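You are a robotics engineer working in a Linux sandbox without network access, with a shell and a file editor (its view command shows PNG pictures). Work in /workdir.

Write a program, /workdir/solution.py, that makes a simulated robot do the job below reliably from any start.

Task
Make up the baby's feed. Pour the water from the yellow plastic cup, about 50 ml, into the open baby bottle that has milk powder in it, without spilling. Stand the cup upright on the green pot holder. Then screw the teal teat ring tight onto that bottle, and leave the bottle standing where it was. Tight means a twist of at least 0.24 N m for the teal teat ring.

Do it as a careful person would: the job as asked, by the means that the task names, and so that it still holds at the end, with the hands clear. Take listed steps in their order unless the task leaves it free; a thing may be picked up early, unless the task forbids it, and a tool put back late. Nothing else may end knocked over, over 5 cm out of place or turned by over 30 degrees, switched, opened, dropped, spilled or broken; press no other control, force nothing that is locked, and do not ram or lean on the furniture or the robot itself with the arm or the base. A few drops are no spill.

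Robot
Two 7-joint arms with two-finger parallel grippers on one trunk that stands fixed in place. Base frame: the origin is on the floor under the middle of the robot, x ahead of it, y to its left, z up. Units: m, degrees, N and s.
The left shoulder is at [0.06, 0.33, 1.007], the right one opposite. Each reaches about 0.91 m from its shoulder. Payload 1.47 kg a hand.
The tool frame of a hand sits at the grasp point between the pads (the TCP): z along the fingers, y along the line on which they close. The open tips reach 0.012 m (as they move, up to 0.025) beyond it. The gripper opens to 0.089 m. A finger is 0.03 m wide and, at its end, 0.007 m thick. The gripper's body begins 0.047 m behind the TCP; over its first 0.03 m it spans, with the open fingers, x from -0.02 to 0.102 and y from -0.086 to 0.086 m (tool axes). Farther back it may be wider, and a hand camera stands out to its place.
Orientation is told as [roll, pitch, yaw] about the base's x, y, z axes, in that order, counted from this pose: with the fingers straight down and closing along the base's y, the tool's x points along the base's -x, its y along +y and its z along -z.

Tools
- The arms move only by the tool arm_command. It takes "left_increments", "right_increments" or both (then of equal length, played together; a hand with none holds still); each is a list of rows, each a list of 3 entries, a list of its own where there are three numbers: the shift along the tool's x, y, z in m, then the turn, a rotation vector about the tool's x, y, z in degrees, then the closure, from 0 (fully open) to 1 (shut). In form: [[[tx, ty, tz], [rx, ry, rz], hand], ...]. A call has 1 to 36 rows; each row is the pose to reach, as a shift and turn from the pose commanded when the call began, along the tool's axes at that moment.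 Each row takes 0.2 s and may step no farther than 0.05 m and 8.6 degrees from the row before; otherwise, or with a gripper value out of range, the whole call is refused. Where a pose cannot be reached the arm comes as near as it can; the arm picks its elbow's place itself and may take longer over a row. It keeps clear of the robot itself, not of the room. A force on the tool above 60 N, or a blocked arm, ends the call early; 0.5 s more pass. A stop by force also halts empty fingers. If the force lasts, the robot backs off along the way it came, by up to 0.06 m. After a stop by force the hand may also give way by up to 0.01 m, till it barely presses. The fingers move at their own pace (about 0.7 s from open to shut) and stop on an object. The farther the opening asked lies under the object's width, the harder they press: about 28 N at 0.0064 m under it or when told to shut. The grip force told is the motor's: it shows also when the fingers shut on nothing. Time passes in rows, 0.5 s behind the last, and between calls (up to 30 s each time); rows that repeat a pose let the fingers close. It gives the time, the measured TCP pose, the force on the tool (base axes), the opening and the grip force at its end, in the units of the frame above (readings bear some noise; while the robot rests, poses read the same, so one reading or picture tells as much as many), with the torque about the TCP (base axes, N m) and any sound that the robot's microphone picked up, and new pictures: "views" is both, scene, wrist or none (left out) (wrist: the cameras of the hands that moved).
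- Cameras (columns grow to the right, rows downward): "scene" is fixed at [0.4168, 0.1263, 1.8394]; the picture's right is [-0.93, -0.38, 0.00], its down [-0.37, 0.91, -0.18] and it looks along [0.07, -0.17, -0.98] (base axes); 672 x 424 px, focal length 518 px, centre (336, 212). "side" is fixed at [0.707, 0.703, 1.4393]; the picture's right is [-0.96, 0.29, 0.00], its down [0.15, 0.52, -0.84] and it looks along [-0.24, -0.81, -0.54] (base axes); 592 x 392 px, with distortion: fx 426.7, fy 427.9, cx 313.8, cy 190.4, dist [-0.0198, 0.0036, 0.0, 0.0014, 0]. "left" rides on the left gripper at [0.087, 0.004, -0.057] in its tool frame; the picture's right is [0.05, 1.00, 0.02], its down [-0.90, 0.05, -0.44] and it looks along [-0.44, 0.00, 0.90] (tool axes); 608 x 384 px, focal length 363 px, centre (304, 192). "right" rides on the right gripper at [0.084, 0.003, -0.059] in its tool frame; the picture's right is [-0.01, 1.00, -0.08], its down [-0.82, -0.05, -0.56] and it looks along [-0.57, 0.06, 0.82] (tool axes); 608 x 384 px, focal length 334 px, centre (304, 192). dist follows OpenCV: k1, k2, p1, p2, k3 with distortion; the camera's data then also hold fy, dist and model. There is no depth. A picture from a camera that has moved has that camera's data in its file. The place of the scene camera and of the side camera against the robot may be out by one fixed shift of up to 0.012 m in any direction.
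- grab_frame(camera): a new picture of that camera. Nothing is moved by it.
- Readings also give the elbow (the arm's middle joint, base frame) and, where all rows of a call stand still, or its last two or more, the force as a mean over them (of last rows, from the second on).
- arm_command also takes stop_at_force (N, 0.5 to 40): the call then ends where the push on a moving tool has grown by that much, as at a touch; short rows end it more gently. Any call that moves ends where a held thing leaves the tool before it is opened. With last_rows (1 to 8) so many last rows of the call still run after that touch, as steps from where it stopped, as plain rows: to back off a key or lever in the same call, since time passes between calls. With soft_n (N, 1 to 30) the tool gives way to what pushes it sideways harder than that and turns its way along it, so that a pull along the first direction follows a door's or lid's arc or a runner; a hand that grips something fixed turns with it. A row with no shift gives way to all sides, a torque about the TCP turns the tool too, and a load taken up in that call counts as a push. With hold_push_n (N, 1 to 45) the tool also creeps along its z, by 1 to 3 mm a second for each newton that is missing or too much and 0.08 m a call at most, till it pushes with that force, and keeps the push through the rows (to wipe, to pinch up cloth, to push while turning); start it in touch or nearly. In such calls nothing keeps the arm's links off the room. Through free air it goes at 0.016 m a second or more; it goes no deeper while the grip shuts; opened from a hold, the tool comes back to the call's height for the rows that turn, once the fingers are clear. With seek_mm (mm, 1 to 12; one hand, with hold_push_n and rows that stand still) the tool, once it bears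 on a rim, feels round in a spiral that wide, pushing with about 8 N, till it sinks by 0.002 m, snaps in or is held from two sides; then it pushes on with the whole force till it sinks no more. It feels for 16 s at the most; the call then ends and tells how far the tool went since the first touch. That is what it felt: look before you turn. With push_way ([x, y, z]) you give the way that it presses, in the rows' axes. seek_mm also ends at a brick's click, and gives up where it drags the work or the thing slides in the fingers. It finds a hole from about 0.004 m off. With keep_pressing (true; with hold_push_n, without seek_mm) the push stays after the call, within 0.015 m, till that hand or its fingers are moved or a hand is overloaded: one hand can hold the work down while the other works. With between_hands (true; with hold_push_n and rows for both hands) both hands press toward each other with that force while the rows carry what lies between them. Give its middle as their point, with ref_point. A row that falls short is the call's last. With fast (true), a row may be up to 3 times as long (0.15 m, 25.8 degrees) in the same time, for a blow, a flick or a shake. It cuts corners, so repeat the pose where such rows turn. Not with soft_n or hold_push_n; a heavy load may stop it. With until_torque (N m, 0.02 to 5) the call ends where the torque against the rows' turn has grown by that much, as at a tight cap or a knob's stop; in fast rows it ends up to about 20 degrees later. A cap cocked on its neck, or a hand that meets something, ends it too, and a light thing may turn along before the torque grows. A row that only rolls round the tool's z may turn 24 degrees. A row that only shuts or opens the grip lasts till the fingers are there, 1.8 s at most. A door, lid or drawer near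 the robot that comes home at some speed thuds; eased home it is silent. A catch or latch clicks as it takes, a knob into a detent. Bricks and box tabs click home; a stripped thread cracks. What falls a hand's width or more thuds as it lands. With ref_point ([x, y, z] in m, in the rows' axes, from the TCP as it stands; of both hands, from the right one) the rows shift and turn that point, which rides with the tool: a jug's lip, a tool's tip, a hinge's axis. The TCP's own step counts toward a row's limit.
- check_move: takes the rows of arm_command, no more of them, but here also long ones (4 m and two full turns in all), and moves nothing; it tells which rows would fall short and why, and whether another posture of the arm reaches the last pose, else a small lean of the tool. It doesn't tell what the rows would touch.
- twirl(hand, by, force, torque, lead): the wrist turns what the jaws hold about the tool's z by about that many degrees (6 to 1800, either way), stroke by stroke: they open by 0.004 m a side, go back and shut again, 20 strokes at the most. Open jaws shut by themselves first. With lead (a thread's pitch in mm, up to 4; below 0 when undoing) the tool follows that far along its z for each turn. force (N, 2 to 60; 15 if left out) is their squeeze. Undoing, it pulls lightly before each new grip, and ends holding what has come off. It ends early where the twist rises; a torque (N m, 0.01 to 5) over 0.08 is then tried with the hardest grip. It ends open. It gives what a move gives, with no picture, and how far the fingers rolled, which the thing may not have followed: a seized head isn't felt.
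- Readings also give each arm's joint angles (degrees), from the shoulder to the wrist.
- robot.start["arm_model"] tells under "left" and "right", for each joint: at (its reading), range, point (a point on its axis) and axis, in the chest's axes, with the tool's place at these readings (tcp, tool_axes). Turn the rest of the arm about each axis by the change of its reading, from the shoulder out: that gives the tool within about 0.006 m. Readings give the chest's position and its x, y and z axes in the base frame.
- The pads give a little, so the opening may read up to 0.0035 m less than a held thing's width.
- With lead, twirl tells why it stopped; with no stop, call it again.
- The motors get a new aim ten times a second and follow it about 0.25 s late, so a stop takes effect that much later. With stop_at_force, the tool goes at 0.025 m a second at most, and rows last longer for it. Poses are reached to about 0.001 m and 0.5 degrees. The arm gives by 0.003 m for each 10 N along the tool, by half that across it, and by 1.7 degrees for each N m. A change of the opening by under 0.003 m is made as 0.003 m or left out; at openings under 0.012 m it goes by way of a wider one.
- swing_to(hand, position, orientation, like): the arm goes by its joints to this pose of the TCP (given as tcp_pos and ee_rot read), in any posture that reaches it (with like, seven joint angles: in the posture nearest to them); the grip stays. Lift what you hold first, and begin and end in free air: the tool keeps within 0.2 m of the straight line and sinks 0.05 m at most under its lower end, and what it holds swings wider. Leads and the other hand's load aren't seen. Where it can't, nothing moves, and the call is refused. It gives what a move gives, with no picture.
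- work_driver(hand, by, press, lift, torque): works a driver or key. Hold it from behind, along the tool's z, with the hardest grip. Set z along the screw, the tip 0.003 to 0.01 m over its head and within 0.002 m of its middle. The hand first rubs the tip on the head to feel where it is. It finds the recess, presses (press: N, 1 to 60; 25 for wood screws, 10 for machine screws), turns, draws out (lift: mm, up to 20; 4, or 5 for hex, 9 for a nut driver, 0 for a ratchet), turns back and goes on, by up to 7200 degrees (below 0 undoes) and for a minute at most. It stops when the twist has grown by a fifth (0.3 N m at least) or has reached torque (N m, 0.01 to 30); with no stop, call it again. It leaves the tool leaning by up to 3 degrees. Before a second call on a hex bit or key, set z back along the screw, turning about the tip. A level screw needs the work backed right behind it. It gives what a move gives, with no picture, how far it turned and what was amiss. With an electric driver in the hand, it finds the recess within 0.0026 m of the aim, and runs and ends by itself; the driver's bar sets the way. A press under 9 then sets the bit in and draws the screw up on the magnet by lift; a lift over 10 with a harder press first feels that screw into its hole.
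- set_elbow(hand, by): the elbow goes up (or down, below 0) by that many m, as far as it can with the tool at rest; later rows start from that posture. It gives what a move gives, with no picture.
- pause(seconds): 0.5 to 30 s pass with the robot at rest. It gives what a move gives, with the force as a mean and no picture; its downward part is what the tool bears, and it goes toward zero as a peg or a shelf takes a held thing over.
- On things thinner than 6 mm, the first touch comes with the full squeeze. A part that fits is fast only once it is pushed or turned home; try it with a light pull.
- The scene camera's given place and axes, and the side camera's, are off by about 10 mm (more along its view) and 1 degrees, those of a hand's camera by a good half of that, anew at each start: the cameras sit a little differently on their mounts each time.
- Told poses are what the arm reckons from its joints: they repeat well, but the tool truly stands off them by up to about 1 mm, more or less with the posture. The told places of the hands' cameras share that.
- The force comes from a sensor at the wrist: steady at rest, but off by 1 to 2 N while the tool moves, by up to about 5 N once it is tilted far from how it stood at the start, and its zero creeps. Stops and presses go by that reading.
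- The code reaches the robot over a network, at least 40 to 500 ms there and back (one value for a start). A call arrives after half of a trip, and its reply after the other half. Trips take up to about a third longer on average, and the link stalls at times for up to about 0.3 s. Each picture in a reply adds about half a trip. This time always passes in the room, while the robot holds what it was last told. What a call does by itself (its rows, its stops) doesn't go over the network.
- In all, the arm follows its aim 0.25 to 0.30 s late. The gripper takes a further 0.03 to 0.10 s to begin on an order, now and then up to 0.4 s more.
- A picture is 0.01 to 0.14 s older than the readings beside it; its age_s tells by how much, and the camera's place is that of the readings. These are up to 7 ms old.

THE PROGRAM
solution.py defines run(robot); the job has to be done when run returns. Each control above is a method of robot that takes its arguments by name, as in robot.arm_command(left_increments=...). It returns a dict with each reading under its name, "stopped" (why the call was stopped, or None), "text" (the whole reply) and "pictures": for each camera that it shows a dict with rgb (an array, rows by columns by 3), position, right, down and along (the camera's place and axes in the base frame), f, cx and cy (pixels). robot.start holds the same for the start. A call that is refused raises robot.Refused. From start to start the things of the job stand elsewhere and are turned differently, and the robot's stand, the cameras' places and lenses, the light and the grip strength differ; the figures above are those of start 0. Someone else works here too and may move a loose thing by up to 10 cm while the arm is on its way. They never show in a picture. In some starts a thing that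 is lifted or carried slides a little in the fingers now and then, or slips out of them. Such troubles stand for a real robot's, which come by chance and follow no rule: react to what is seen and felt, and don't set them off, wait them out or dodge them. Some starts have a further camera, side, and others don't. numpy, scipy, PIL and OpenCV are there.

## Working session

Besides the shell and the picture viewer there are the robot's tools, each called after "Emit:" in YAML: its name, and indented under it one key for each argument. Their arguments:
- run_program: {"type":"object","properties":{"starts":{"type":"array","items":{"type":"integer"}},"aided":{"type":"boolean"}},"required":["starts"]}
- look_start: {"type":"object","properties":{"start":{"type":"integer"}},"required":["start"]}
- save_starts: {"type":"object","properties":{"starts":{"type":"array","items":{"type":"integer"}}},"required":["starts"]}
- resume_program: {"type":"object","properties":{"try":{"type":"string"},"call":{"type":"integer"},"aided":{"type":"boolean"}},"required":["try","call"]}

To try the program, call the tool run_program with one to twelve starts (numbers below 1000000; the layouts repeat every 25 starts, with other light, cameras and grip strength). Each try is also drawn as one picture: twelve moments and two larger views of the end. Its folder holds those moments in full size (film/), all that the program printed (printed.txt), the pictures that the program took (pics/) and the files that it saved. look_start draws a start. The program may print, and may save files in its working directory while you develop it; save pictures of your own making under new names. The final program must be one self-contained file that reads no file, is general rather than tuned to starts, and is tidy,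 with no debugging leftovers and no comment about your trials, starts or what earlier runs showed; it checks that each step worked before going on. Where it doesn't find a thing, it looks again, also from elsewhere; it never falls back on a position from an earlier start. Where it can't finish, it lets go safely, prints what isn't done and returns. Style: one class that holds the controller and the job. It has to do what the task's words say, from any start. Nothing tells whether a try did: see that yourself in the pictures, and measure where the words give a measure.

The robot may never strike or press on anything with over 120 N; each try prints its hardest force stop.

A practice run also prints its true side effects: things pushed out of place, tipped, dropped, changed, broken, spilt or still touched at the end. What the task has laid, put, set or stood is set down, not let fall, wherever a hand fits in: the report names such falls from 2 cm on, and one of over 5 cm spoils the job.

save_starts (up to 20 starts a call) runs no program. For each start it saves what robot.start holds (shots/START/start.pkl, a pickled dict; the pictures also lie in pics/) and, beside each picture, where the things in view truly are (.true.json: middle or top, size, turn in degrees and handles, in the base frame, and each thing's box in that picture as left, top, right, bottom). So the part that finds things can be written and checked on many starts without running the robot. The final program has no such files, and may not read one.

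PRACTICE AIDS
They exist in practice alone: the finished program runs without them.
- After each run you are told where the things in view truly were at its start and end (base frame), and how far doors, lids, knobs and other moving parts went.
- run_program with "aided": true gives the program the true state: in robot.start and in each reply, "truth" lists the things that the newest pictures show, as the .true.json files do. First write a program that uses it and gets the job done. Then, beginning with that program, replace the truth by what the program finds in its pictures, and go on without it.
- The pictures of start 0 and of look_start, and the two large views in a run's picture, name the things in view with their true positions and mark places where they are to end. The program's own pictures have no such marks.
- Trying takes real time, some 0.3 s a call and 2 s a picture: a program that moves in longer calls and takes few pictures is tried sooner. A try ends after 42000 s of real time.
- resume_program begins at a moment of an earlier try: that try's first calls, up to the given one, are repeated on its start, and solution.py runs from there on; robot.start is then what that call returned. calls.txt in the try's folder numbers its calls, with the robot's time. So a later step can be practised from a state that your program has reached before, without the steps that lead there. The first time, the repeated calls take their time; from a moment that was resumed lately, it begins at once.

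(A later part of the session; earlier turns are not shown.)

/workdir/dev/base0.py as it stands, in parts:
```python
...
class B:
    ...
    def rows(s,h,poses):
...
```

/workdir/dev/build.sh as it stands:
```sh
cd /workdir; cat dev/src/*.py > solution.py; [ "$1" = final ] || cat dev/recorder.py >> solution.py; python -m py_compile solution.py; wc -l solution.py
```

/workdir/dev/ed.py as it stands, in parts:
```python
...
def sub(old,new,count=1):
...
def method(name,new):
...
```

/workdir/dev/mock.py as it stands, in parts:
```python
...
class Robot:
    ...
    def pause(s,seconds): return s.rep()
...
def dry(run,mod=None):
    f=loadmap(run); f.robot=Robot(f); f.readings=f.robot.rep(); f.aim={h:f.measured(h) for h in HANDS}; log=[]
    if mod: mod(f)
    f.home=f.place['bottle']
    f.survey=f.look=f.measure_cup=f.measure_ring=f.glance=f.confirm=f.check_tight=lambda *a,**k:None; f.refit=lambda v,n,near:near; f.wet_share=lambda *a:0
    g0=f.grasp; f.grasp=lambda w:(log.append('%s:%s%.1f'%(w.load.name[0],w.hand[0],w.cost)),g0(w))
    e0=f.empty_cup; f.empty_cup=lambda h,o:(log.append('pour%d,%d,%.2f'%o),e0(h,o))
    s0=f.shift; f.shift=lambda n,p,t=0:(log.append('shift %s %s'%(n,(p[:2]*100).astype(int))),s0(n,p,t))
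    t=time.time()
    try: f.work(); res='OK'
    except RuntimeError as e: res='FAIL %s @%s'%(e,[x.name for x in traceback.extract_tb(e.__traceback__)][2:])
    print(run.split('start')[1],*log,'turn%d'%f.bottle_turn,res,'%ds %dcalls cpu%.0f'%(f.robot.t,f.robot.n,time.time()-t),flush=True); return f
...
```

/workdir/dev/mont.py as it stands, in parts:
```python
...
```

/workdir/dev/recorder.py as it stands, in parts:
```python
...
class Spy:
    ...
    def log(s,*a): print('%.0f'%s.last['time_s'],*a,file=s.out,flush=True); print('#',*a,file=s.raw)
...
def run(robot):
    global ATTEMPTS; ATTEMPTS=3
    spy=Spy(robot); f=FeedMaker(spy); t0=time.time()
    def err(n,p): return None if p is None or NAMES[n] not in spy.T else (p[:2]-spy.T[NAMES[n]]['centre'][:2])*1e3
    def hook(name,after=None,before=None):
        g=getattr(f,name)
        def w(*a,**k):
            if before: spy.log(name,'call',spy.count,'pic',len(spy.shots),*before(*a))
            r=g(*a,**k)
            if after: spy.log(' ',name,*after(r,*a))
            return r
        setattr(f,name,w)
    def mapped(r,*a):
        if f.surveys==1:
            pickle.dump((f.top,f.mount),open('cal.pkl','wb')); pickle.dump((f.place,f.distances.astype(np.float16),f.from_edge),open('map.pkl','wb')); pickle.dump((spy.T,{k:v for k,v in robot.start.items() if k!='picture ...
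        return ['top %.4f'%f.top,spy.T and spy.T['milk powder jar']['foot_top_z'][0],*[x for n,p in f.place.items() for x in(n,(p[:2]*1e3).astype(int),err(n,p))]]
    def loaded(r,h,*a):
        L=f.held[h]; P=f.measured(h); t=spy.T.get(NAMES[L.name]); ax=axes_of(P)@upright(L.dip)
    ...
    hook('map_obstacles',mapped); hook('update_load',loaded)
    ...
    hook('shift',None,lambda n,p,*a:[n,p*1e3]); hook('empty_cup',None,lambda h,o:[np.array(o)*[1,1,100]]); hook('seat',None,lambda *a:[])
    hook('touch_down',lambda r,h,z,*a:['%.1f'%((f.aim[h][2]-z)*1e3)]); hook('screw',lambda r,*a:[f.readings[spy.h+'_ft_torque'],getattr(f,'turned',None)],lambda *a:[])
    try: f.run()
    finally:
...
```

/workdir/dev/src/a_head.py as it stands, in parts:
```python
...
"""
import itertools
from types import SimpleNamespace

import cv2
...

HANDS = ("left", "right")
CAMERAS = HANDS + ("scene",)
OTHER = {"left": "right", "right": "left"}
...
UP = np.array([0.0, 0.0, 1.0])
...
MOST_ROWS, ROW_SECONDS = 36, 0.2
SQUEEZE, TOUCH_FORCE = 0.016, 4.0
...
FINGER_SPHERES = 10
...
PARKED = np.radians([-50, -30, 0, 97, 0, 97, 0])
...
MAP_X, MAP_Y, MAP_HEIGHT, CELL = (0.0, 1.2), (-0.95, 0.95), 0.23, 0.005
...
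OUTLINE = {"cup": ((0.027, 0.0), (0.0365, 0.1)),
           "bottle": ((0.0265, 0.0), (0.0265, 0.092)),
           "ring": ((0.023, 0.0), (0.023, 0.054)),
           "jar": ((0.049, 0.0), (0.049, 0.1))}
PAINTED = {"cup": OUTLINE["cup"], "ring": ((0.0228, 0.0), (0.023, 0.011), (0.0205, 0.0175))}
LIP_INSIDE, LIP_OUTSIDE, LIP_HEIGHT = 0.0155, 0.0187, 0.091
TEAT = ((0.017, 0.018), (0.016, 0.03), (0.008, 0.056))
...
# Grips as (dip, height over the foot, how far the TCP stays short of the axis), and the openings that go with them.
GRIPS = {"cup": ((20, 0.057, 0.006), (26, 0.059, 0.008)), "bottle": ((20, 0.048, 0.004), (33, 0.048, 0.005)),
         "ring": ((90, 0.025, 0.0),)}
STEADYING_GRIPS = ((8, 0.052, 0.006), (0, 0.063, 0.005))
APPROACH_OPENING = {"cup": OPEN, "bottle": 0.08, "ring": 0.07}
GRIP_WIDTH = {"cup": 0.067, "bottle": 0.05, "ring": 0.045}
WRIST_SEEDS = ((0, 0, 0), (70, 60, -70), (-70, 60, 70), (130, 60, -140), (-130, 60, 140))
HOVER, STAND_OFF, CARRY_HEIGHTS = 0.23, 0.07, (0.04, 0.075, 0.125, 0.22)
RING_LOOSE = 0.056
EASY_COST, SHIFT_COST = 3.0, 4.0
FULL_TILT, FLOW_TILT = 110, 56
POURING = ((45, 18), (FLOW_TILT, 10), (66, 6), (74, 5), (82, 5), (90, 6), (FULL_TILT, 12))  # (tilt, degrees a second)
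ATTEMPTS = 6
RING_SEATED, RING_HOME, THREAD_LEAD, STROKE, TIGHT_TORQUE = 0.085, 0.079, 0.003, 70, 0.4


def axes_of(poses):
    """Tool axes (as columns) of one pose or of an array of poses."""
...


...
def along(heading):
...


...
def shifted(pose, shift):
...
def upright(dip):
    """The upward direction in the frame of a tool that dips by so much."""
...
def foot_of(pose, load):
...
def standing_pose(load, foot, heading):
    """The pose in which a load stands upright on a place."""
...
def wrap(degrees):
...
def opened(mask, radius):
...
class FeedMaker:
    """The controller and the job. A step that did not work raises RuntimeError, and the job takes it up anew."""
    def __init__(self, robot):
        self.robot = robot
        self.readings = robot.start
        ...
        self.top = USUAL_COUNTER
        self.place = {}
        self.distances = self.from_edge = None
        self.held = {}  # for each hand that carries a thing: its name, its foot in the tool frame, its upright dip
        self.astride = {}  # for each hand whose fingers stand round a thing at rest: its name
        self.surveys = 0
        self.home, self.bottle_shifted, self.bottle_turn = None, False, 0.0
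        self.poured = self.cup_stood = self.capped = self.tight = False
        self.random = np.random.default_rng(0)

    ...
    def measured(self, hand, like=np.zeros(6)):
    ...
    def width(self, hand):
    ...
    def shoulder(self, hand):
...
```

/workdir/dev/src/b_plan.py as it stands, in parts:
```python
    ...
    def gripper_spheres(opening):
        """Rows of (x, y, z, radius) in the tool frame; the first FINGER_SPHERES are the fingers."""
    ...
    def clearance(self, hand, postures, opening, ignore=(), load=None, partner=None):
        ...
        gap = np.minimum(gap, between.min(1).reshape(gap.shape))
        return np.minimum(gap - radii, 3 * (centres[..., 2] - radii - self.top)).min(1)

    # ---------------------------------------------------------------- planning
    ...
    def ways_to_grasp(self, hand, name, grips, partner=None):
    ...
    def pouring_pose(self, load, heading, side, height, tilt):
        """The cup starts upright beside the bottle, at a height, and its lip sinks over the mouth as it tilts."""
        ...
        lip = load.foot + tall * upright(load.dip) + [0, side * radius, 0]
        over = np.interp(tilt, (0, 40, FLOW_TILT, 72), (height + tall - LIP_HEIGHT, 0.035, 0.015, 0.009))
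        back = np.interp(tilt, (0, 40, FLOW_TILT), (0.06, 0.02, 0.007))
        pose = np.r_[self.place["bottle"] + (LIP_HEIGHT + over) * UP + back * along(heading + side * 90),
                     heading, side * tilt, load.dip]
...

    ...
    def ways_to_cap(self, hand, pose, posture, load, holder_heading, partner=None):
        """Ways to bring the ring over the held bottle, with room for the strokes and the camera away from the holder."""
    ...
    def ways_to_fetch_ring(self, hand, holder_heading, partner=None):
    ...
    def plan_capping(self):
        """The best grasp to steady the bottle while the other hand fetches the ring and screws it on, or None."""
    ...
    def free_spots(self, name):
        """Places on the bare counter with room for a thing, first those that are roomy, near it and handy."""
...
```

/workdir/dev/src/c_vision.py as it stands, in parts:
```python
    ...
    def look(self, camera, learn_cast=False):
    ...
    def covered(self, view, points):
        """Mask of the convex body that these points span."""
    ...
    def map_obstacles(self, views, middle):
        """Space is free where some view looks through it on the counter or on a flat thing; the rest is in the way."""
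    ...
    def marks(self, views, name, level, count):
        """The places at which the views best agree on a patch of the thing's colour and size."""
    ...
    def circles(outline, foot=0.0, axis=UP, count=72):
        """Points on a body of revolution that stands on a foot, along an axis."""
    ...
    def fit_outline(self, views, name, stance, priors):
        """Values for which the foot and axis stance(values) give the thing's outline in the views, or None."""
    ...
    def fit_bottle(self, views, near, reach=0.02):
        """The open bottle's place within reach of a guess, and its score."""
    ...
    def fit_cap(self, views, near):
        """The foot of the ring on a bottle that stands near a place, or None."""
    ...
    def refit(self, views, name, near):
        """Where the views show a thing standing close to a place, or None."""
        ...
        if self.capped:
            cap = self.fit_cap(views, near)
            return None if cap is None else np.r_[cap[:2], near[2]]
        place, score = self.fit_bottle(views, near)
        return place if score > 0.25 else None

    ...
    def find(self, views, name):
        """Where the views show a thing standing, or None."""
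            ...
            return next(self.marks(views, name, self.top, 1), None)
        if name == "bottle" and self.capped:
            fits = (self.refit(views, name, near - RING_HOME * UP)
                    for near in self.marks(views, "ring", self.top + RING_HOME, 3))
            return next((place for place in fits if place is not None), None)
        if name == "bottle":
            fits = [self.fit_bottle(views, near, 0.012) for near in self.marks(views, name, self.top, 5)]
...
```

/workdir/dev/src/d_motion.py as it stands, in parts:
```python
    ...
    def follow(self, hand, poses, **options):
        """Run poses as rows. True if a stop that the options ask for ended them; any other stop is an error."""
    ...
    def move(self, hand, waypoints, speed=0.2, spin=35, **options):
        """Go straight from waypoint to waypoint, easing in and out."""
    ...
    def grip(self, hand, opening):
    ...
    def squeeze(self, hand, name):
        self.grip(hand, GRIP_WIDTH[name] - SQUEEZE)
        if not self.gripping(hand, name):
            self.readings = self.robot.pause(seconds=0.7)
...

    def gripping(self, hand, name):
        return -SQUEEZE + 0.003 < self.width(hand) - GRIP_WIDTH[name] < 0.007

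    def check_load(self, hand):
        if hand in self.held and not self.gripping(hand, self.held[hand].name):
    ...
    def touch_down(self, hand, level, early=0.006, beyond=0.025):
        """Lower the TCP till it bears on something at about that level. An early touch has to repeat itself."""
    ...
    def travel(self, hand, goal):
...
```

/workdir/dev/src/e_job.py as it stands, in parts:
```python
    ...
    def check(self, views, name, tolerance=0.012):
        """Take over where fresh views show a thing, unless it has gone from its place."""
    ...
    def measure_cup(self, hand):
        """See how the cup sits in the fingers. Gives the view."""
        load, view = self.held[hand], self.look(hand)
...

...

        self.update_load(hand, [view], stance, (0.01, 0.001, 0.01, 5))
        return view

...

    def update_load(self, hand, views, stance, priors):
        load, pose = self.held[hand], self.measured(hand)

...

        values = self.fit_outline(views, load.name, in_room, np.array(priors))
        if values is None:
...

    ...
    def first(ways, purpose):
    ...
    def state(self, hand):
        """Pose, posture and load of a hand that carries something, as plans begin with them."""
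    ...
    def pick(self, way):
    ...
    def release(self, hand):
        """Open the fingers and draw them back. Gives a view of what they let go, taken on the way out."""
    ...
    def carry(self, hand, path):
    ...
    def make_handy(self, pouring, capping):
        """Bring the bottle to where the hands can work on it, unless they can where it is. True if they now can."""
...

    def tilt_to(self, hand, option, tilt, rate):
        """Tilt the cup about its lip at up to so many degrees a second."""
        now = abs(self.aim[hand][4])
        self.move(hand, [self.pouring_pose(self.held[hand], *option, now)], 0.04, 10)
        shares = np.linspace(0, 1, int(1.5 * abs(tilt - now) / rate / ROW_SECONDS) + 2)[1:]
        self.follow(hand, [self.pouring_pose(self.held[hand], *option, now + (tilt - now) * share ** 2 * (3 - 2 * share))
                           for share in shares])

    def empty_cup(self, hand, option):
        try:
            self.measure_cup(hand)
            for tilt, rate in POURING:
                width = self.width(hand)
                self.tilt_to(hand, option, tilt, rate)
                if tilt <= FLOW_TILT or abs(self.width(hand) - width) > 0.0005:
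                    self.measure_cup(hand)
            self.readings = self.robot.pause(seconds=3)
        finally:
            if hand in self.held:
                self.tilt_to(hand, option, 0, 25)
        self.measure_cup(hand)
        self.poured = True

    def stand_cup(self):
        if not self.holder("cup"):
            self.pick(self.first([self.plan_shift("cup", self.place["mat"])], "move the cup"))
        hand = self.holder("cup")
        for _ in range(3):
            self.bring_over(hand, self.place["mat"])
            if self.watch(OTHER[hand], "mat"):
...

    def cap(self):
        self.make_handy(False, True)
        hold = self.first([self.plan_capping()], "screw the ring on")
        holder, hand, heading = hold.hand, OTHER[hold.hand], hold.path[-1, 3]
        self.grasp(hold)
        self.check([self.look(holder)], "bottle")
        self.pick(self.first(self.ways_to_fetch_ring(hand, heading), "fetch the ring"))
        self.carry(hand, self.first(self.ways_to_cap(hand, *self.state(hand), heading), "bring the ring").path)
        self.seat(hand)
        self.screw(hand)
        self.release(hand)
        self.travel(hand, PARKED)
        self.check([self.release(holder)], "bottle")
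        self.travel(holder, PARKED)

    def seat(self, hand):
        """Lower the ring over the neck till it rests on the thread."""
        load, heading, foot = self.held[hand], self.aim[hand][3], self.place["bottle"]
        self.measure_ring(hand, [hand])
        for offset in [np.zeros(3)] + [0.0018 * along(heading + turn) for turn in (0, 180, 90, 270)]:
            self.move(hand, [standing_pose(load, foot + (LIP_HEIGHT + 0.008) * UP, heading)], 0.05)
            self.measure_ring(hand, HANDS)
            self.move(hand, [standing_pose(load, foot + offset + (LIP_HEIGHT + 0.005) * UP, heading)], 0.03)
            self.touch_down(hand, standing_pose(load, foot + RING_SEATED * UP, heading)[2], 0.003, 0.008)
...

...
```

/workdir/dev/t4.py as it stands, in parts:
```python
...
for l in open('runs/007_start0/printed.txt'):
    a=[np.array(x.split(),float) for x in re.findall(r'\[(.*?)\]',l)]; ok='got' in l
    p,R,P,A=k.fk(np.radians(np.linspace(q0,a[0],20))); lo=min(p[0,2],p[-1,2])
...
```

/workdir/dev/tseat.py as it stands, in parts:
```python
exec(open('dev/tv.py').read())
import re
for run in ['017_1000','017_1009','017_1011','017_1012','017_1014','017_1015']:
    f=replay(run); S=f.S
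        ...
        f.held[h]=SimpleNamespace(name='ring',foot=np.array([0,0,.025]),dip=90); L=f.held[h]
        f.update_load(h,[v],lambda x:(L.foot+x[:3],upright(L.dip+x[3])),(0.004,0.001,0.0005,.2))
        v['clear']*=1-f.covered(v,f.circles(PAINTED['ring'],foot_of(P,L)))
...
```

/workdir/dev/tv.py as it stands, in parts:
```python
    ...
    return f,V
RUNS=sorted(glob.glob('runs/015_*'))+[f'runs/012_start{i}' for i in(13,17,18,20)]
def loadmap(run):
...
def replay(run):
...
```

View /workdir/dev/m1.png

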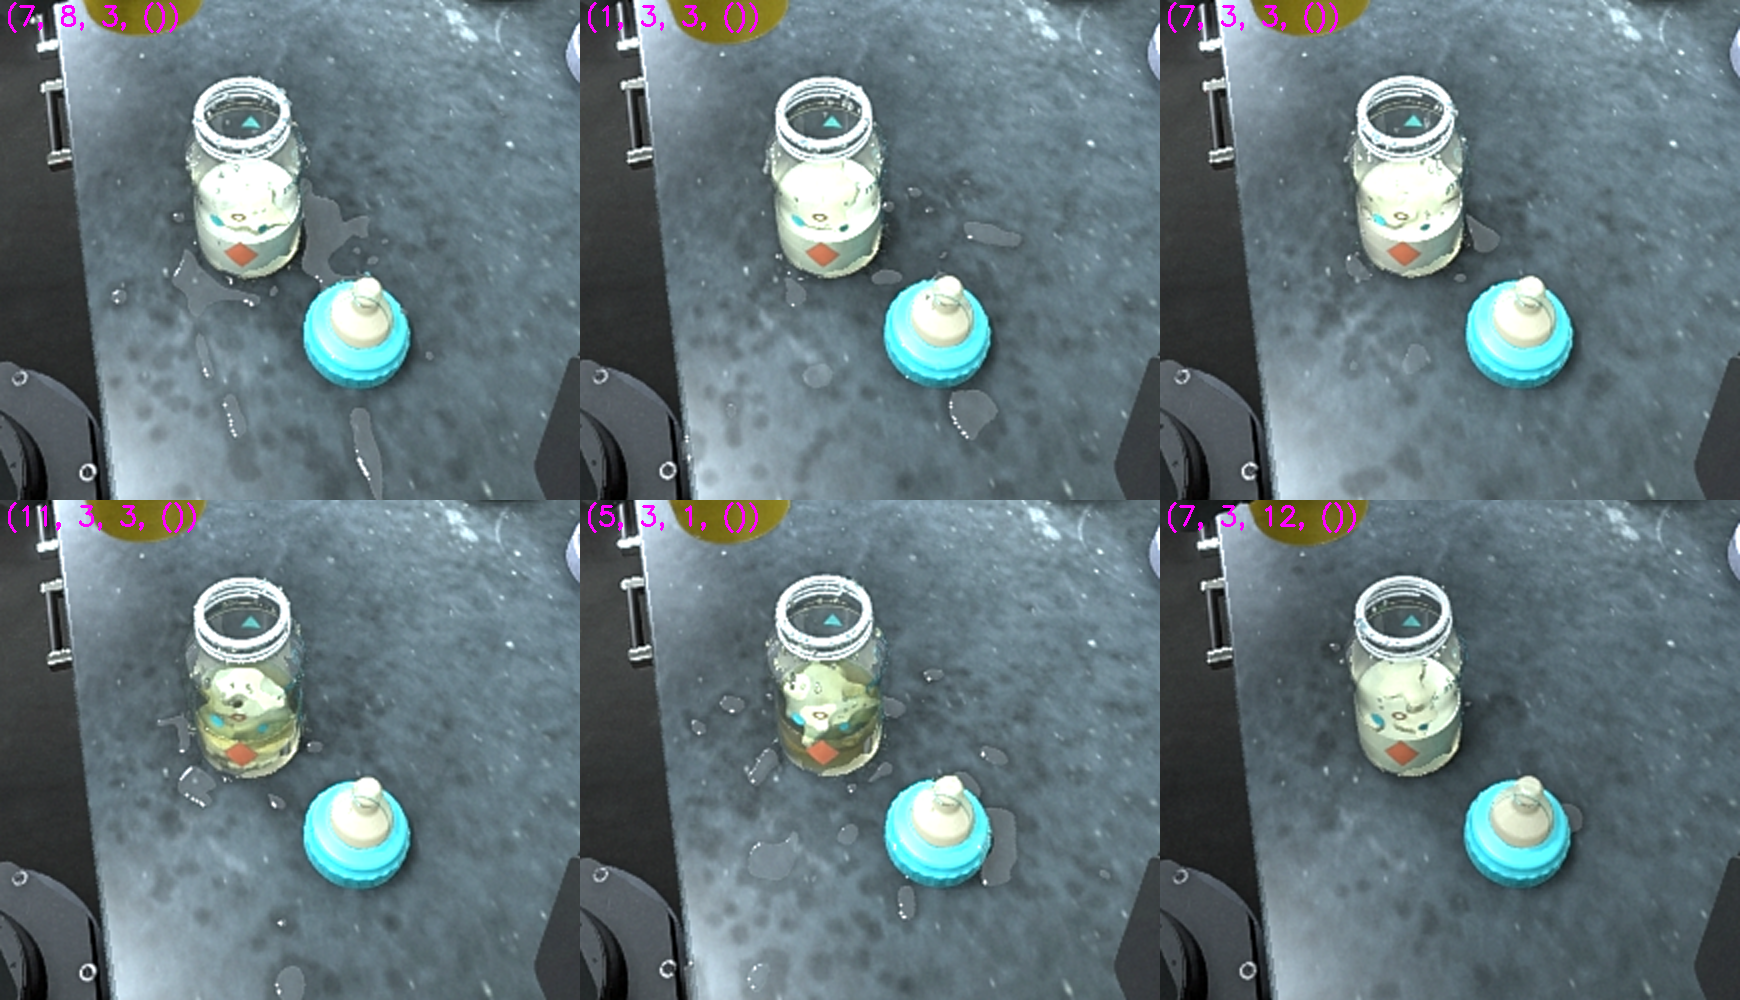

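```bash
cd /workdir
cat > dev/e1.py <<'E'
import sys; sys.path.insert(0,'dev')
from ed import *
sub('import itertools\n','import itertools\nimport warnings\n')
sub('HANDS = ("left", "right")\n','warnings.filterwarnings("ignore", "Gimbal lock")  # any of the equivalent angles will do\n\nHANDS = ("left", "right")\n')
sub('0.0155, 0.0187, 0.091','0.0155, 0.0187, 0.092')
sub('"ring": ((90, 0.025, 0.0),)','"ring": ((90, 0.0228, 0.0),)')
sub('''GRIP_WIDTH = {"cup": 0.067, "bottle": 0.05, "ring": 0.045}
''','''GRIP_WIDTH = {"cup": 0.067, "bottle": 0.05, "ring": 0.045}
GRIP_RANGE = {"cup": (0.054, 0.074), "bottle": (0.042, 0.057), "ring": (0.04, 0.05)}
''')
sub('''FULL_TILT, FLOW_TILT = 110, 56
POURING = ((45, 18), (FLOW_TILT, 10), (66, 6), (74, 5), (82, 5), (90, 6), (FULL_TILT, 12))  # (tilt, degrees a second)
ATTEMPTS = 6
RING_SEATED, RING_HOME, THREAD_LEAD, STROKE, TIGHT_TORQUE = 0.085, 0.079, 0.003, 70, 0.4
''','''FLOW_TILT, FULL_TILT, POURING_RATE = 56, 110, 12
LIP_BACK, LIP_OVER = 0.008, 0.004  # where the cup's lip is while the water runs, from the middle of the mouth
RING_SEATED, RING_HOME, THREAD_LEAD, LEAST_TURN, MOST_TURN = 0.085, 0.079, 0.003, 500, 1500
STROKE, STROKE_HEIGHT, TIGHT_TORQUE, LEAST_TORQUE = 70, 0.025, 0.4, 0.3
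ATTEMPTS = 6
''')
sub('''        self.poured = self.cup_stood''','''        self.ring_turn = 0.0
        self.poured = self.cup_stood''')
sub('''            if name == "bottle" and self.capped:
                height''','''            if name == "bottle" and self.tight:
                height''')
sub('''        over = np.interp(tilt, (0, 40, FLOW_TILT, 72), (height + tall - LIP_HEIGHT, 0.035, 0.015, 0.009))
        back = np.interp(tilt, (0, 40, FLOW_TILT), (0.06, 0.02, 0.007))
''','''        over = np.interp(tilt, (0, 40, FLOW_TILT, 66, 80),
                         (height + tall - LIP_HEIGHT, 0.035, LIP_OVER + 0.008, LIP_OVER + 0.003, LIP_OVER))
        back = np.interp(tilt, (0, 40, FLOW_TILT), (0.06, 0.02, LIP_BACK))
''')
method('gripping','''
    def gripping(self, hand, name):
        return GRIP_RANGE[name][0] < self.width(hand) < GRIP_RANGE[name][1]
''')
method('measure_ring','''
    def measure_ring(self, hand):
        """See how the ring sits in the fingers. Gives the view, with the ring masked."""
        load, view = self.held[hand], self.look(hand)
        self.update_load(hand, view, lambda values: (load.foot + values[:3], upright(load.dip + values[3])),
                         (0.004, 0.001, 0.003, 3))
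        if abs(load.dip - 90) < 3:
            load.dip = 90
        view["clear"] *= 1 - self.covered(view, self.circles(PAINTED["ring"], foot_of(self.measured(hand), load)))
        return view
''')
sub('self.update_load(hand, [view], stance, (0.01','self.update_load(hand, view, stance, (0.01')
sub('def update_load(self, hand, views, stance','def update_load(self, hand, view, stance')
sub('self.fit_outline(views, load.name, in_room','self.fit_outline([view], load.name, in_room')
sub('''    def measure_ring(self, hand):''','''    def water_share(self, hand):
        """See how the cup sits in the fingers. Gives the share of its inside that water turns from yellow to grey."""
        view, load, pose = self.measure_cup(hand), self.held[hand], self.measured(hand)
        radius, height = OUTLINE["cup"][1]
        mouth = self.circles([(0.85 * radius, height)], foot_of(pose, load), axes_of(pose) @ upright(load.dip))
        inside = self.covered(view, mouth) > 0
        saturation = view["hsv"][..., 1]
        return opened(inside & (saturation < 0.7 * np.percentile(saturation[inside], 70)), 6).sum() / inside.sum()

    def measure_ring(self, hand):''')
method('tilt_to','''
    def tilt_to(self, hand, option, tilt, rate):
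        """Tilt the cup about its lip, evenly at so many degrees a second but for the first and the last rows."""
        load, now = self.held[hand], abs(self.aim[hand][4])
        self.move(hand, [self.pouring_pose(load, *option, now)], 0.04, 10)
        ramp = np.array([0.15, 0.5, 0.85])
        shares = np.cumsum(np.r_[ramp, np.ones(max(0, round(abs(tilt - now) / rate / ROW_SECONDS) - 3)), ramp[::-1]])
        self.follow(hand, [self.pouring_pose(load, *option, now + (tilt - now) * share) for share in shares / shares[-1]])
''')
method('empty_cup','''
    def empty_cup(self, hand, option):
        """Aim the lip while the water still stays in, then pour in one even stream."""
        try:
            self.measure_cup(hand)
            self.tilt_to(hand, option, 45, 12)
            self.measure_cup(hand)
            self.tilt_to(hand, option, FLOW_TILT, 6)
            before = self.water_share(hand)
            self.tilt_to(hand, option, FULL_TILT, POURING_RATE)
            self.readings = self.robot.pause(seconds=3)
            self.tilt_to(hand, option, FLOW_TILT, 20)
            after = self.water_share(hand)
            self.poured = after < max(0.03, before / 2)
        finally:
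            if hand in self.held:
                self.tilt_to(hand, option, 0, 20)
        self.measure_cup(hand)
        if not self.poured:
            raise RuntimeError("water is left in the cup")
''')
method('cap','''
    def cap(self):
        if not self.capped:
            self.make_handy(False, True)
        hold = self.first([self.plan_capping()], "screw the ring on")
        holder, hand, heading = hold.hand, OTHER[hold.hand], hold.path[-1, 3]
        self.grasp(hold)
        beside = self.look(holder)
        self.check([beside], "bottle")
        grasp = self.first(self.ways_to_fetch_ring(hand, heading), "fetch the ring")
        if self.ring_turn > 0:
            self.grasp(grasp)
        else:
            self.pick(grasp)
            self.carry(hand, self.first(self.ways_to_cap(hand, *self.state(hand), heading), "bring the ring").path)
            heading = self.aim[hand][3]
            self.seat(hand, beside)
        self.screw(hand, heading)
        self.release(hand)
        self.travel(hand, PARKED)
        self.check([self.release(holder)], "bottle")
        self.travel(holder, PARKED)
''')
method('seat','''
    def seat(self, hand, beside):
        """Lower the ring over the neck, which its own camera and a view from beside show, till it rests on the thread."""
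        load, heading, views = self.held[hand], self.aim[hand][3], [beside, self.measure_ring(hand)]
        foot, _ = max((self.fit_bottle(views, self.place["bottle"] + rise * UP, 0.005)
                       for rise in np.linspace(-0.003, 0.003, 13)), key=lambda fit: fit[1])
        for offset in (0, -0.003, 0.003):
            over = standing_pose(load, foot + offset * along(heading) + (LIP_HEIGHT + 0.012) * UP, heading)
            self.move(hand, [over], 0.05)
            self.touch_down(hand, over[2] - 0.012, beyond=0.016)
            if foot_of(self.aim[hand], load)[2] - foot[2] > RING_SEATED + 0.003:
                self.follow(hand, [self.aim[hand]] * 3, hold_push_n=TOUCH_FORCE, seek_mm=5)
                self.aim[hand] = self.measured(hand)
            self.measure_ring(hand)
            seated = foot_of(self.aim[hand], load)
            if seated[2] - foot[2] < RING_SEATED + 0.0035 and abs(load.dip - over[5]) < 6:
                self.place["ring"] = np.r_[(seated + foot)[:2] / 2, seated[2]]
                self.astride[hand], self.capped = self.held.pop(hand).name, True
                return
            self.move(hand, [shifted(self.aim[hand], 0.02 * UP)], 0.05)
            self.measure_ring(hand)
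        raise RuntimeError("the ring does not go down over the neck")
''')
method('screw','''
    def regrip_ring(self, hand, heading):
        """Let the ring go, turn the hand to a heading and take the ring again. Gives the twist read without it."""
        self.grip(hand, RING_LOOSE)
        self.move(hand, [np.r_[self.place["ring"] + STROKE_HEIGHT * UP, heading, 0, 90]], spin=40)
        slack = self.twist(hand)
        self.squeeze(hand, "ring")
        return slack

    def turn_ring(self, hand, angle, step, **options):
        """Turn the ring down its thread, or up by an angle below zero. True if it resisted as the options ask."""
        start = self.aim[hand]
        sinking = THREAD_LEAD / 360 * (angle < 0 or self.place["ring"][2] > self.top + RING_HOME)
        end = start - angle * np.array([0, 0, sinking, 1, 0, 0])
        resisted = self.follow(hand, np.linspace(start, end, round(abs(angle) / step) + 1)[1:], **options)
        turned = wrap(start[3] - self.aim[hand][3])
        self.ring_turn += turned
        self.place["ring"] = self.place["ring"] - turned * sinking * UP
        return resisted

    def screw(self, hand, heading):
        """Turn the ring down, stroke by stroke, till it resists with the wanted twist."""
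        straining = 0
        while not self.tight:
            if self.ring_turn > MOST_TURN:
                raise RuntimeError("the ring does not come tight")
            slack, stroke_end = self.regrip_ring(hand, heading + STROKE / 2), self.ring_turn + STROKE
            resisted = self.turn_ring(hand, STROKE, 5, until_torque=LEAST_TORQUE)
            while resisted and self.ring_turn < stroke_end and not self.tight:
                self.turn_ring(hand, 3, 1.5)
                twist = self.twist(hand) - slack
                straining = straining + 3 if twist > LEAST_TORQUE else 0
                if twist > TIGHT_TORQUE and self.ring_turn < LEAST_TURN:
                    self.unscrew(hand, heading)
                    raise RuntimeError("the ring jammed high on the thread")
                self.tight = self.ring_turn >= LEAST_TURN and (twist > TIGHT_TORQUE or straining > 30)
        del self.place["ring"]

    def unscrew(self, hand, heading):
        while self.ring_turn > 0:
            self.regrip_ring(hand, heading - STROKE / 2)
            self.turn_ring(hand, -STROKE, 5)
        self.ring_turn = 0.0
''')
sub('''        self.place = {}
        for name in ("mat", "cup", "bottle", "jar") + (() if self.capped else ("ring",)):
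            place = self.find(views, name)
            if place is not None:
                self.place[name] = place
        self.map_obstacles(views, np.mean(seen, 0))
        needed = {"cup", "bottle", "mat"} | (set() if self.capped else {"ring"})
''','''        self.capped = self.tight or self.poured and self.find_capped(views) is not None
        self.ring_turn *= self.capped
        needed, self.place = {"mat", "cup", "bottle"} | (set() if self.tight else {"ring"}), {}
        for name in ("mat", "cup", "bottle", "jar") + (() if self.tight else ("ring",)):
            place = self.find(views, name)
            if place is not None:
                self.place[name] = place
        self.map_obstacles(views, np.mean(seen, 0))
''')
method('fit_cap','''
    def ring_height(self):
        """Where the foot of a ring on the bottle is, over the bottle's foot."""
        return RING_HOME if self.tight else max(RING_HOME, RING_SEATED - THREAD_LEAD * self.ring_turn / 360)

    def fit_capped(self, views, near):
        """The place, near a guess, of a bottle with the ring on its neck, or None."""
        foot = near + self.ring_height() * UP
        shift = self.fit_outline(views, "ring", lambda values: (foot + values, UP), np.array([0.05, 0.05, 0.002]))
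        return None if shift is None else near + np.r_[shift[:2], 0]

    def find_capped(self, views):
        fits = (self.fit_capped(views, np.r_[near[:2], self.top])
                for near in self.marks(views, "ring", self.top + self.ring_height(), 3))
        return next((place for place in fits if place is not None), None)
''')
sub('''            cap = self.fit_cap(views, near)
            return None if cap is None else np.r_[cap[:2], near[2]]
''','''            return self.fit_capped(views, near)
''')
sub('''            fits = (self.refit(views, name, near - RING_HOME * UP)
                    for near in self.marks(views, "ring", self.top + RING_HOME, 3))
            return next((place for place in fits if place is not None), None)
''','''            return self.find_capped(views)
        if name == "ring" and self.capped:
            return self.place["bottle"] + self.ring_height() * UP
''')
E
python dev/e1.py && cat > dev/t1.py <<'E'
exec(open('dev/tv.py').read())
import re
for run in ['017_1000','017_1009','017_1011','017_1012','017_1014','017_1015']:
    f=replay(run); idx=[i for i,p in enumerate(f.S) if 'empty_cup' in p['tag']]
    l=[x for x in open('runs/'+run.replace('_','_start')+'/log.txt').read().split('empty_cup')[1].split('\n') if 'update_load' in x][0]
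    h=f.S[idx[0]]['cam']; f.held[h]=SimpleNamespace(name='cup',foot=np.array(re.search(r'\[(.*?)\]',l)[1].split(),float)/1e3,dip=float(re.search(r'dip(\S+)',l)[1]))
    out=[]
    for i in idx: f.look=lambda c:f.view(i); out.append(f.water_share(h)*100)
    print(run,np.array(out))
E
python dev/t1.py; cat dev/mock.py
```

```text
017_1000 [22.1 25.6 24.5  0. ]
017_1009 [19.9 25.5 22.9  0. ]
017_1011 [16.2 20.8 19.9  0. ]
017_1012 [15.3 24.2 23.1  0. ]
017_1014 [18.  24.8 24.3  0. ]
017_1015 [15.4 24.3 22.6 26.3  0.4]
"kinematic dry run of the job on stored maps"
import sys; sys.path.insert(0,'dev')
from tv import *
import traceback
class Robot:
    class Refused(Exception): pass
    def __init__(s,f): s.f=f; s.start=f.robot.start; s.q={h:PARKED.copy() for h in HANDS}; s.w=dict.fromkeys(HANDS,OPEN); s.t=0; s.turn=0; s.n=0
    def rep(s,stopped=None):
        r={'stopped':stopped}; s.n+=1
        for h in HANDS:
            p,R,_,_=s.f.forward(h,s.q[h]); r[h+'_tcp_pos']=p[0]; r[h+'_ee_rot']=Rotation.from_matrix(R[0]@FINGERS_DOWN).as_euler('xyz',degrees=True)
            r[h+'_joint angles']=np.degrees(s.q[h]); r[h+'_grip_width']=s.w[h]; r[h+'_ft_torque']=[0,0,.6*(s.turn>10 and s.w[h]<.05)]; r[h+'_force']=[0,0,0]
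        return r
    def pause(s,seconds): return s.rep()
    def swing_to(s,hand,position,orientation,like): s.q[hand]=np.radians(like); s.t+=2.5; return s.rep()
    def arm_command(s,stop_at_force=None,until_torque=None,**k):
        (key,rows),=k.items(); h=key.split('_')[0]; p,R,_,_=s.f.forward(h,s.q[h]); last=(np.zeros(3),Rotation.identity()); stop=None; assert 0<len(rows)<=36
        for t,r,c in rows:
            Q=Rotation.from_rotvec(r,degrees=True); st=(last[1].inv()*Q).as_rotvec(degrees=True); assert np.linalg.norm(t-last[0])<=.05 and np.linalg.norm(st)<=(24 if np.abs(st[:2]).max()<.01 else 8.6),(t,r); last=(np.array(t),Q)
            pose=pose_of(p[0]+R[0]@t,R[0]@Q.as_matrix()); s.q[h]=s.f.inverse(h,s.q[h],pose,4)[0][0]; s.t+=.2
            L=s.f.held.get(h)
            if stop_at_force and L and foot_of(pose,L)[2]-s.f.top<{'ring':.0855,'cup':.012,'bottle':0}[L.name]: stop='force'; break
        w=(1-c)*OPEN; s.w[h]=w+SQUEEZE if any(abs(w+SQUEEZE-g)<1e-6 for g in GRIP_WIDTH.values()) else w; s.t+=.7
        if until_torque: s.turn+=1; stop='torque' if s.turn>10 else None
        return s.rep(stop)
def dry(run,mod=None):
    f=loadmap(run); f.robot=Robot(f); f.readings=f.robot.rep(); f.aim={h:f.measured(h) for h in HANDS}; log=[]
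    if mod: mod(f)
    f.home=f.place['bottle']
    f.survey=f.look=f.measure_cup=f.measure_ring=f.glance=f.confirm=f.check_tight=lambda *a,**k:None; f.refit=lambda v,n,near:near; f.wet_share=lambda *a:0
    g0=f.grasp; f.grasp=lambda w:(log.append('%s:%s%.1f'%(w.load.name[0],w.hand[0],w.cost)),g0(w))
    e0=f.empty_cup; f.empty_cup=lambda h,o:(log.append('pour%d,%d,%.2f'%o),e0(h,o))
    s0=f.shift; f.shift=lambda n,p,t=0:(log.append('shift %s %s'%(n,(p[:2]*100).astype(int))),s0(n,p,t))
    t=time.time()
    try: f.work(); res='OK'
    except RuntimeError as e: res='FAIL %s @%s'%(e,[x.name for x in traceback.extract_tb(e.__traceback__)][2:])
    print(run.split('start')[1],*log,'turn%d'%f.bottle_turn,res,'%ds %dcalls cpu%.0f'%(f.robot.t,f.robot.n,time.time()-t),flush=True); return f
if __name__=='__main__':
    for run in RUNS:
        if len(sys.argv)<2 or run[14:] in sys.argv: dry(run)
```

```bash
cd /workdir && cat > dev/e1.py <<'E'
import sys; sys.path.insert(0,'dev')
from ed import *
sub('''        beside = self.look(holder)
        self.check([beside], "bottle")
''','''        self.check([self.look(holder)], "bottle")
''')
sub('''            self.pick(grasp)
            self.carry(hand, self.first(self.ways_to_cap''','''            self.pick(grasp)
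            self.capped = False
            self.carry(hand, self.first(self.ways_to_cap''')
sub('self.seat(hand, beside)','self.seat(hand)')
sub('''    def seat(self, hand, beside):
        """Lower the ring over the neck, which its own camera and a view from beside show, till it rests on the thread."""
        load, heading, views = self.held[hand], self.aim[hand][3], [beside, self.measure_ring(hand)]
''','''    def seat(self, hand):
        """Lower the ring over the neck, as both hands' cameras show it, till it rests on the thread."""
        load, heading, views = self.held[hand], self.aim[hand][3], [self.look(OTHER[hand]), self.measure_ring(hand)]
        for view in views:
            view["clear"] *= 1 - self.covered(view, self.circles(PAINTED["ring"], foot_of(self.aim[hand], load)))
''')
sub('''        view["clear"] *= 1 - self.covered(view, self.circles(PAINTED["ring"], foot_of(self.measured(hand), load)))
''','')
sub('Gives the view, with the ring masked.','Gives the view.')
t=open('dev/mock.py').read()
t=t.replace("f.survey=f.look=f.measure_cup=f.measure_ring=f.glance=f.confirm=f.check_tight=lambda *a,**k:None; f.refit=lambda v,n,near:near; f.wet_share=lambda *a:0",
"f.survey=f.look=f.measure_cup=f.measure_ring=f.glance=lambda *a,**k:{'clear':1}; f.refit=lambda v,n,near:near; f.water_share=f.covered=lambda *a:0; f.fit_bottle=lambda v,p,r:(f.place['bottle'],1)")
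open('dev/mock.py','w').write(t)
t=open('dev/tv.py').read()
t=t.replace("RUNS=sorted(glob.glob('runs/015_*'))+[f'runs/012_start{i}' for i in(13,17,18,20)]","RUNS=[r[:-8] for _,r in sorted({int(r[14:-8])%25:r for r in sorted(glob.glob('runs/*/map.pkl'))}.items())]")
open('dev/tv.py','w').write(t)
E
python dev/e1.py; cat >> dev/tv.py <<'E'
def drawmap(f,scale=3):
    H=(np.asarray(f.distances,np.float32)<1e-4).sum(0); im=cv2.applyColorMap(np.clip(H*11,0,255).astype(np.uint8),cv2.COLORMAP_TURBO); im[H==0]=255; im[f.from_edge<0]=200
    im=cv2.resize(im,None,fx=scale,fy=scale,interpolation=0)
    px=lambda p:(int((p[1]-MAP_Y[0])/CELL*scale),int((p[0]-MAP_X[0])/CELL*scale))
    for n,p in f.place.items(): cv2.circle(im,px(p),int((OUTLINE[n][1][0] if n in OUTLINE else .08)/CELL*scale),{'cup':(0,200,255),'bottle':(0,0,255),'ring':(200,200,0),'jar':(90,90,90),'mat':(0,150,0)}[n],2)
    for h in HANDS: cv2.circle(im,px(f.shoulder(h)),8,(0,0,0),-1)
    return im
E
cat > dev/t1.py <<'E'
exec(open('dev/tv.py').read())
f=loadmap('runs/017_start1015'); f.distances=f.distances.astype(np.float32)
cv2.imwrite('dev/m1.png',np.vstack([drawmap(f),cv2.resize(cv2.imread(glob.glob('runs/017_start1015/film/03*')[0]),(1140,719))]))
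for h in HANDS:
    for g in [(8,.052,.006),(20,.048,.004),(33,.048,.005),(45,.055,.0),(60,.06,0)]:
        W=f.ways_to_grasp(h,'bottle',[g]); print(h,g,[(int(w.path[-1,3]),round(float(w.cost),1)) for w in W[:6]])
print(np.array(list(itertools.islice(f.free_spots('bottle'),8)))[:,:2].T*100)
E
sed -i 's/f.place,f.distances,f.from_edge=pickle.load(open(run+.\/map.pkl.,.rb.))$/&; f.distances=f.distances.astype(np.float32)/' dev/tv.py; python dev/t1.py
```

```text
left (8, 0.052, 0.006) []
left (20, 0.048, 0.004) []
left (33, 0.048, 0.005) []
left (45, 0.055, 0.0) []
left (60, 0.06, 0) [(-32, 0.8), (-47, 0.8), (12, 1.0), (-17, 2.0), (-2, 2.1)]
right (8, 0.052, 0.006) []
right (20, 0.048, 0.004) []
right (33, 0.048, 0.005) []
right (45, 0.055, 0.0) []
right (60, 0.06, 0) []
[[ 52.  46.  48.  58.  46.  46.  48.  62.]
 [ 13.   9. -11.  17. -17.  -5. -25.  -9.]]
```

View /workdir/dev/m1.png

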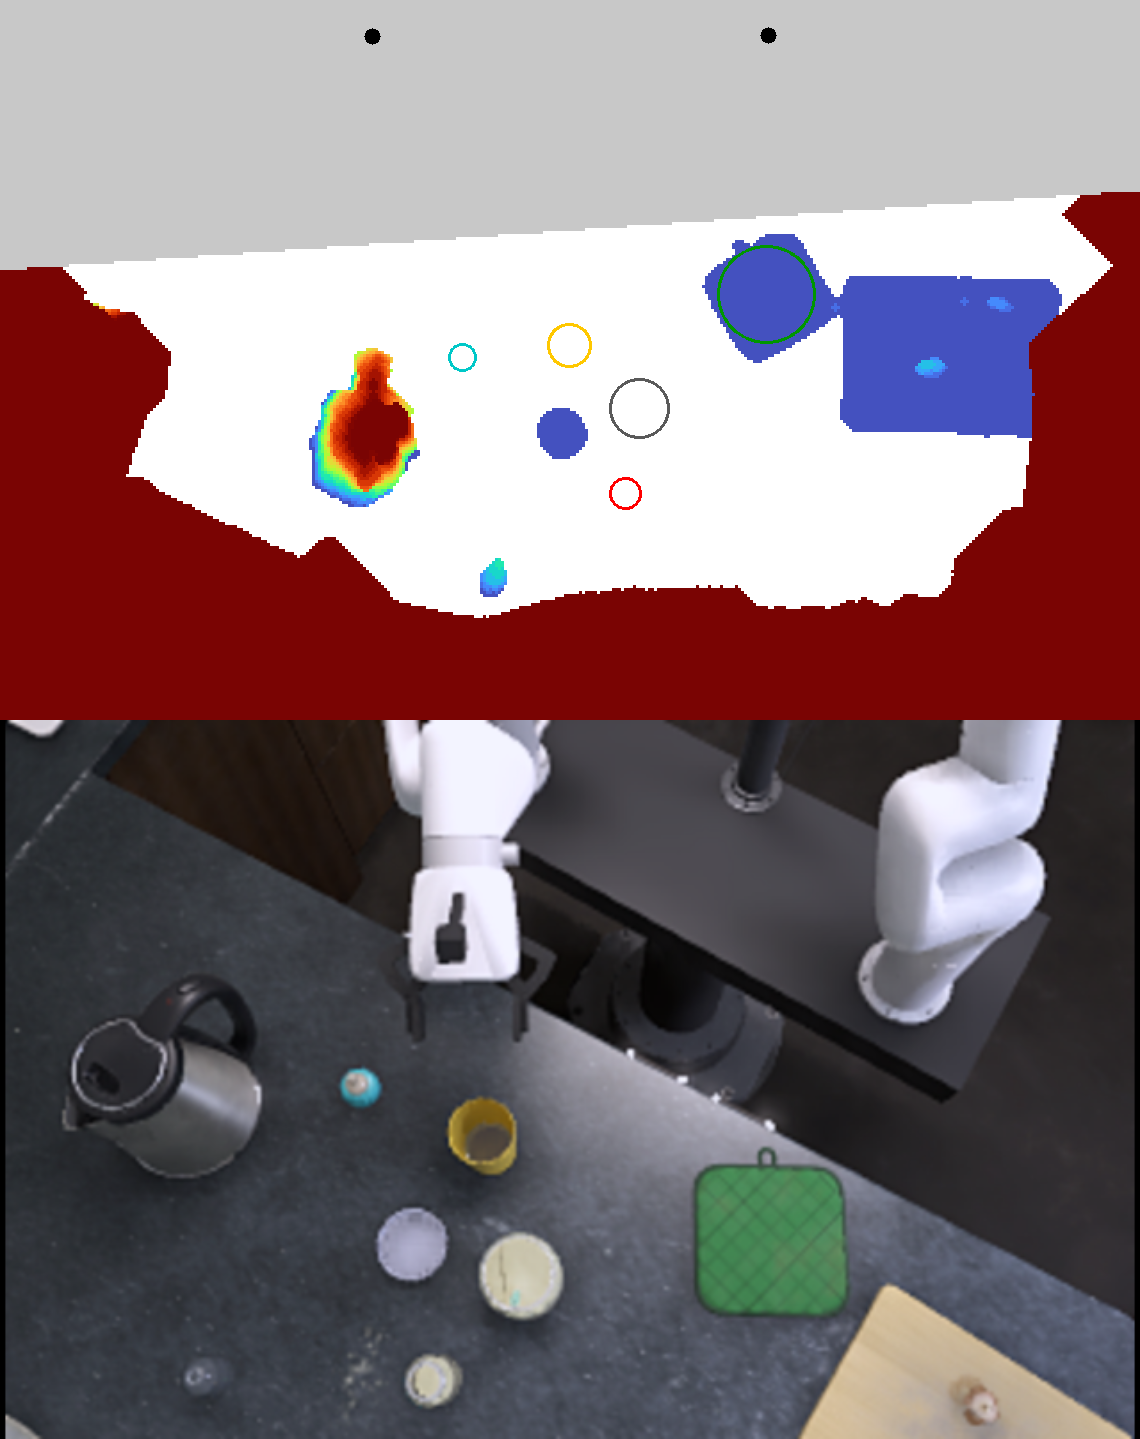

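```bash
cd /workdir && cat > dev/e1.py <<'E'
import sys; sys.path.insert(0,'dev')
from ed import *
sub('''GRIPS = {"cup": ((20, 0.057, 0.006), (26, 0.059, 0.008)), "bottle": ((20, 0.048, 0.004), (33, 0.048, 0.005)),
         "ring": ((90, 0.0228, 0.0),)}''','''GRIPS = {"cup": ((20, 0.057, 0.006), (26, 0.059, 0.008)), "ring": ((90, 0.0228, 0.0),),
         "bottle": ((20, 0.048, 0.004), (33, 0.048, 0.005), (55, 0.068, 0.003))}''')
E
python dev/e1.py; cat > dev/t1.py <<'E'
exec(open('dev/tv.py').read())
G=FeedMaker.gripper_spheres(.05)[FINGER_SPHERES:]
for dip,h,short in GRIPS['bottle']:
    P=np.r_[-short,0,h,0,0,dip]; pts=(FeedMaker.circles(PAINTED['ring']+TEAT+((.009,.04),),RING_HOME*UP)-P[:3])@axes_of(P)
    print(dip,(cdist(pts,G[:,:3])-G[:,3]).min()*1e3)
E
python dev/t1.py; export OMP_NUM_THREADS=1 OPENBLAS_NUM_THREADS=1; (python dev/mock.py 1000 1001 1002 1003 1004 1005 1006 1007 1008 1009 > /tmp/a.txt 2>&1 &  python dev/mock.py 1010 1011 1012 13 1014 1015 17 18 20 1024 > /tmp/b.txt 2>&1; wait); cat /tmp/a.txt /tmp/b.txt | cut -c1-250
```

```text
20 23.629811188614397
33 14.883570439901083
55 7.777290436279605
1000 c:l1.1 pour12,1,0.12 b:l3.3 r:r2.7 turn0 FAIL the ring does not come tight @['cap', 'screw'] 291s 152calls cpu12
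1001 shift bottle [ 42 -26] b:l0.7 c:l1.0 pour-119,-1,0.07 b:l3.3 r:r3.0 turn3 FAIL the ring does not come tight @['cap', 'screw'] 327s 167calls cpu36
1002 shift bottle [54  0] b:r0.7 c:r1.6 pour-11,-1,0.07 b:l3.3 r:r3.0 shift bottle [ 70 -24] b:r0.4 turn0 OK 285s 141calls cpu34
1003 c:r1.1 pour66,1,0.12 b:l3.2 r:r3.0 turn0 OK 215s 109calls cpu9
1004 shift bottle [52  1] b:r0.8 c:l1.5 pour-64,-1,0.07 b:l3.3 r:r3.0 shift bottle [ 78 -17] b:r0.7 turn0 OK 288s 140calls cpu45
1005 c:r1.4 pour-8,-1,0.12 b:l3.2 r:r2.6 turn0 FAIL the ring does not come tight @['cap', 'screw'] 299s 154calls cpu13
1006 shift bottle [50 19] b:l0.8 c:l2.7 pour42,1,0.04 b:r3.2 r:l3.0 shift bottle [71 51] b:l0.5 turn0 OK 294s 142calls cpu60
1007 c:l1.0 pour-104,-1,0.07 b:l3.3 r:r2.6 turn0 FAIL the ring does not come tight @['cap', 'screw'] 308s 157calls cpu12
1008 c:r1.0 pour80,1,0.07 b:l3.3 r:r2.6 turn0 OK 223s 112calls cpu8
1009 shift bottle [52 -8] b:r0.8 c:l1.4 pour17,1,0.04 b:l3.3 r:r3.0 shift bottle [81 -9] b:r0.9 turn-15 OK 286s 141calls cpu32
1010 shift bottle [56 11] b:r2.5 c:l1.1 pour36,1,0.12 b:l3.4 r:r3.2 shift bottle [88 -3] b:r1.6 turn-15 OK 303s 144calls cpu25
1011 c:l1.0 pour16,1,0.07 b:l3.2 r:r2.6 turn0 OK 214s 109calls cpu11
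1012 c:l0.9 pour10,1,0.07 b:l3.3 r:r2.6 turn0 OK 217s 110calls cpu11
13 c:r4.0 pour138,1,0.12 b:l6.3 r:r2.6 turn0 OK 240s 121calls cpu37
1014 shift bottle [40 19] b:r1.1 c:l1.5 pour52,1,0.12 b:l3.4 r:r3.0 shift bottle [81 -4] b:r1.0 turn0 OK 291s 139calls cpu42
1015 shift bottle [52 13] b:l2.6 c:l1.1 pour6,1,0.12 b:l3.3 r:r3.1 turn-6 FAIL the ring does not come tight @['cap', 'screw'] 328s 167calls cpu37
17 shift bottle [ 52 -12] b:r1.7 c:l1.0 pour15,1,0.07 b:l3.3 r:r3.0 shift bottle [ 91 -15] b:r3.6 turn-30 OK 294s 141calls cpu27
18 shift bottle [ 36 -40] b:r0.7 c:l1.5 pour-112,-1,0.12 turn4 FAIL the left arm found no clear way @['stand_cup', 'travel'] 106s 43calls cpu32
20 c:r1.5 pour-56,-1,0.12 b:l3.2 r:r2.6 turn0 FAIL the ring does not come tight @['cap', 'screw'] 301s 155calls cpu11
1024 shift bottle [54 27] b:l2.2 c:l1.0 pour67,1,0.04 b:r3.3 r:l2.6 shift bottle [71 46] b:l4.0 turn-15 OK 275s 137calls cpu45
```

```bash
cd /workdir && cat > dev/e1.py <<'E'
import sys; sys.path.insert(0,'dev')
from ed import *
sub('self.ring_turn < stroke_end and','self.ring_turn < stroke_end + 3 and')
sub('''        return np.minimum(gap - radii, 3 * (centres[..., 2] - radii - self.top)).min(1)
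''','''        heights = centres[..., 2] - radii - self.top
        heights[:, :FINGER_SPHERES] += 0.006
        return np.minimum(gap - radii, 3 * heights).min(1)
''')
t=open('dev/recorder.py').read()
t=t.replace("getattr(f,'turned',None)]","'%.0f'%f.ring_turn]").replace("    try: f.run()","    hook('water_share',lambda r,h:['%.2f'%r]); hook('clear_hands',None,lambda:[]); hook('find',lambda r,v,n:[n,None] if r is None else [n])\n    try: f.run()")
t=t.replace("if after: spy.log(' ',name,*after(r,*a))","if after and not (name=='find' and r is not None): spy.log(' ',name,*after(r,*a))")
open('dev/recorder.py','w').write(t)
E
python dev/e1.py; export OMP_NUM_THREADS=1; python dev/mock.py 1000 1015; sh dev/build.sh
```

```text
1000 c:l1.1 pour-77,-1,0.07 b:l1.6 r:r1.0 turn0 OK 216s 109calls cpu11
1015 shift bottle [52 13] b:l2.5 c:l1.1 pour21,1,0.12 b:l1.4 r:r1.2 shift bottle [82  9] b:l2.1 turn0 OK 281s 138calls cpu12
1430 solution.py
```

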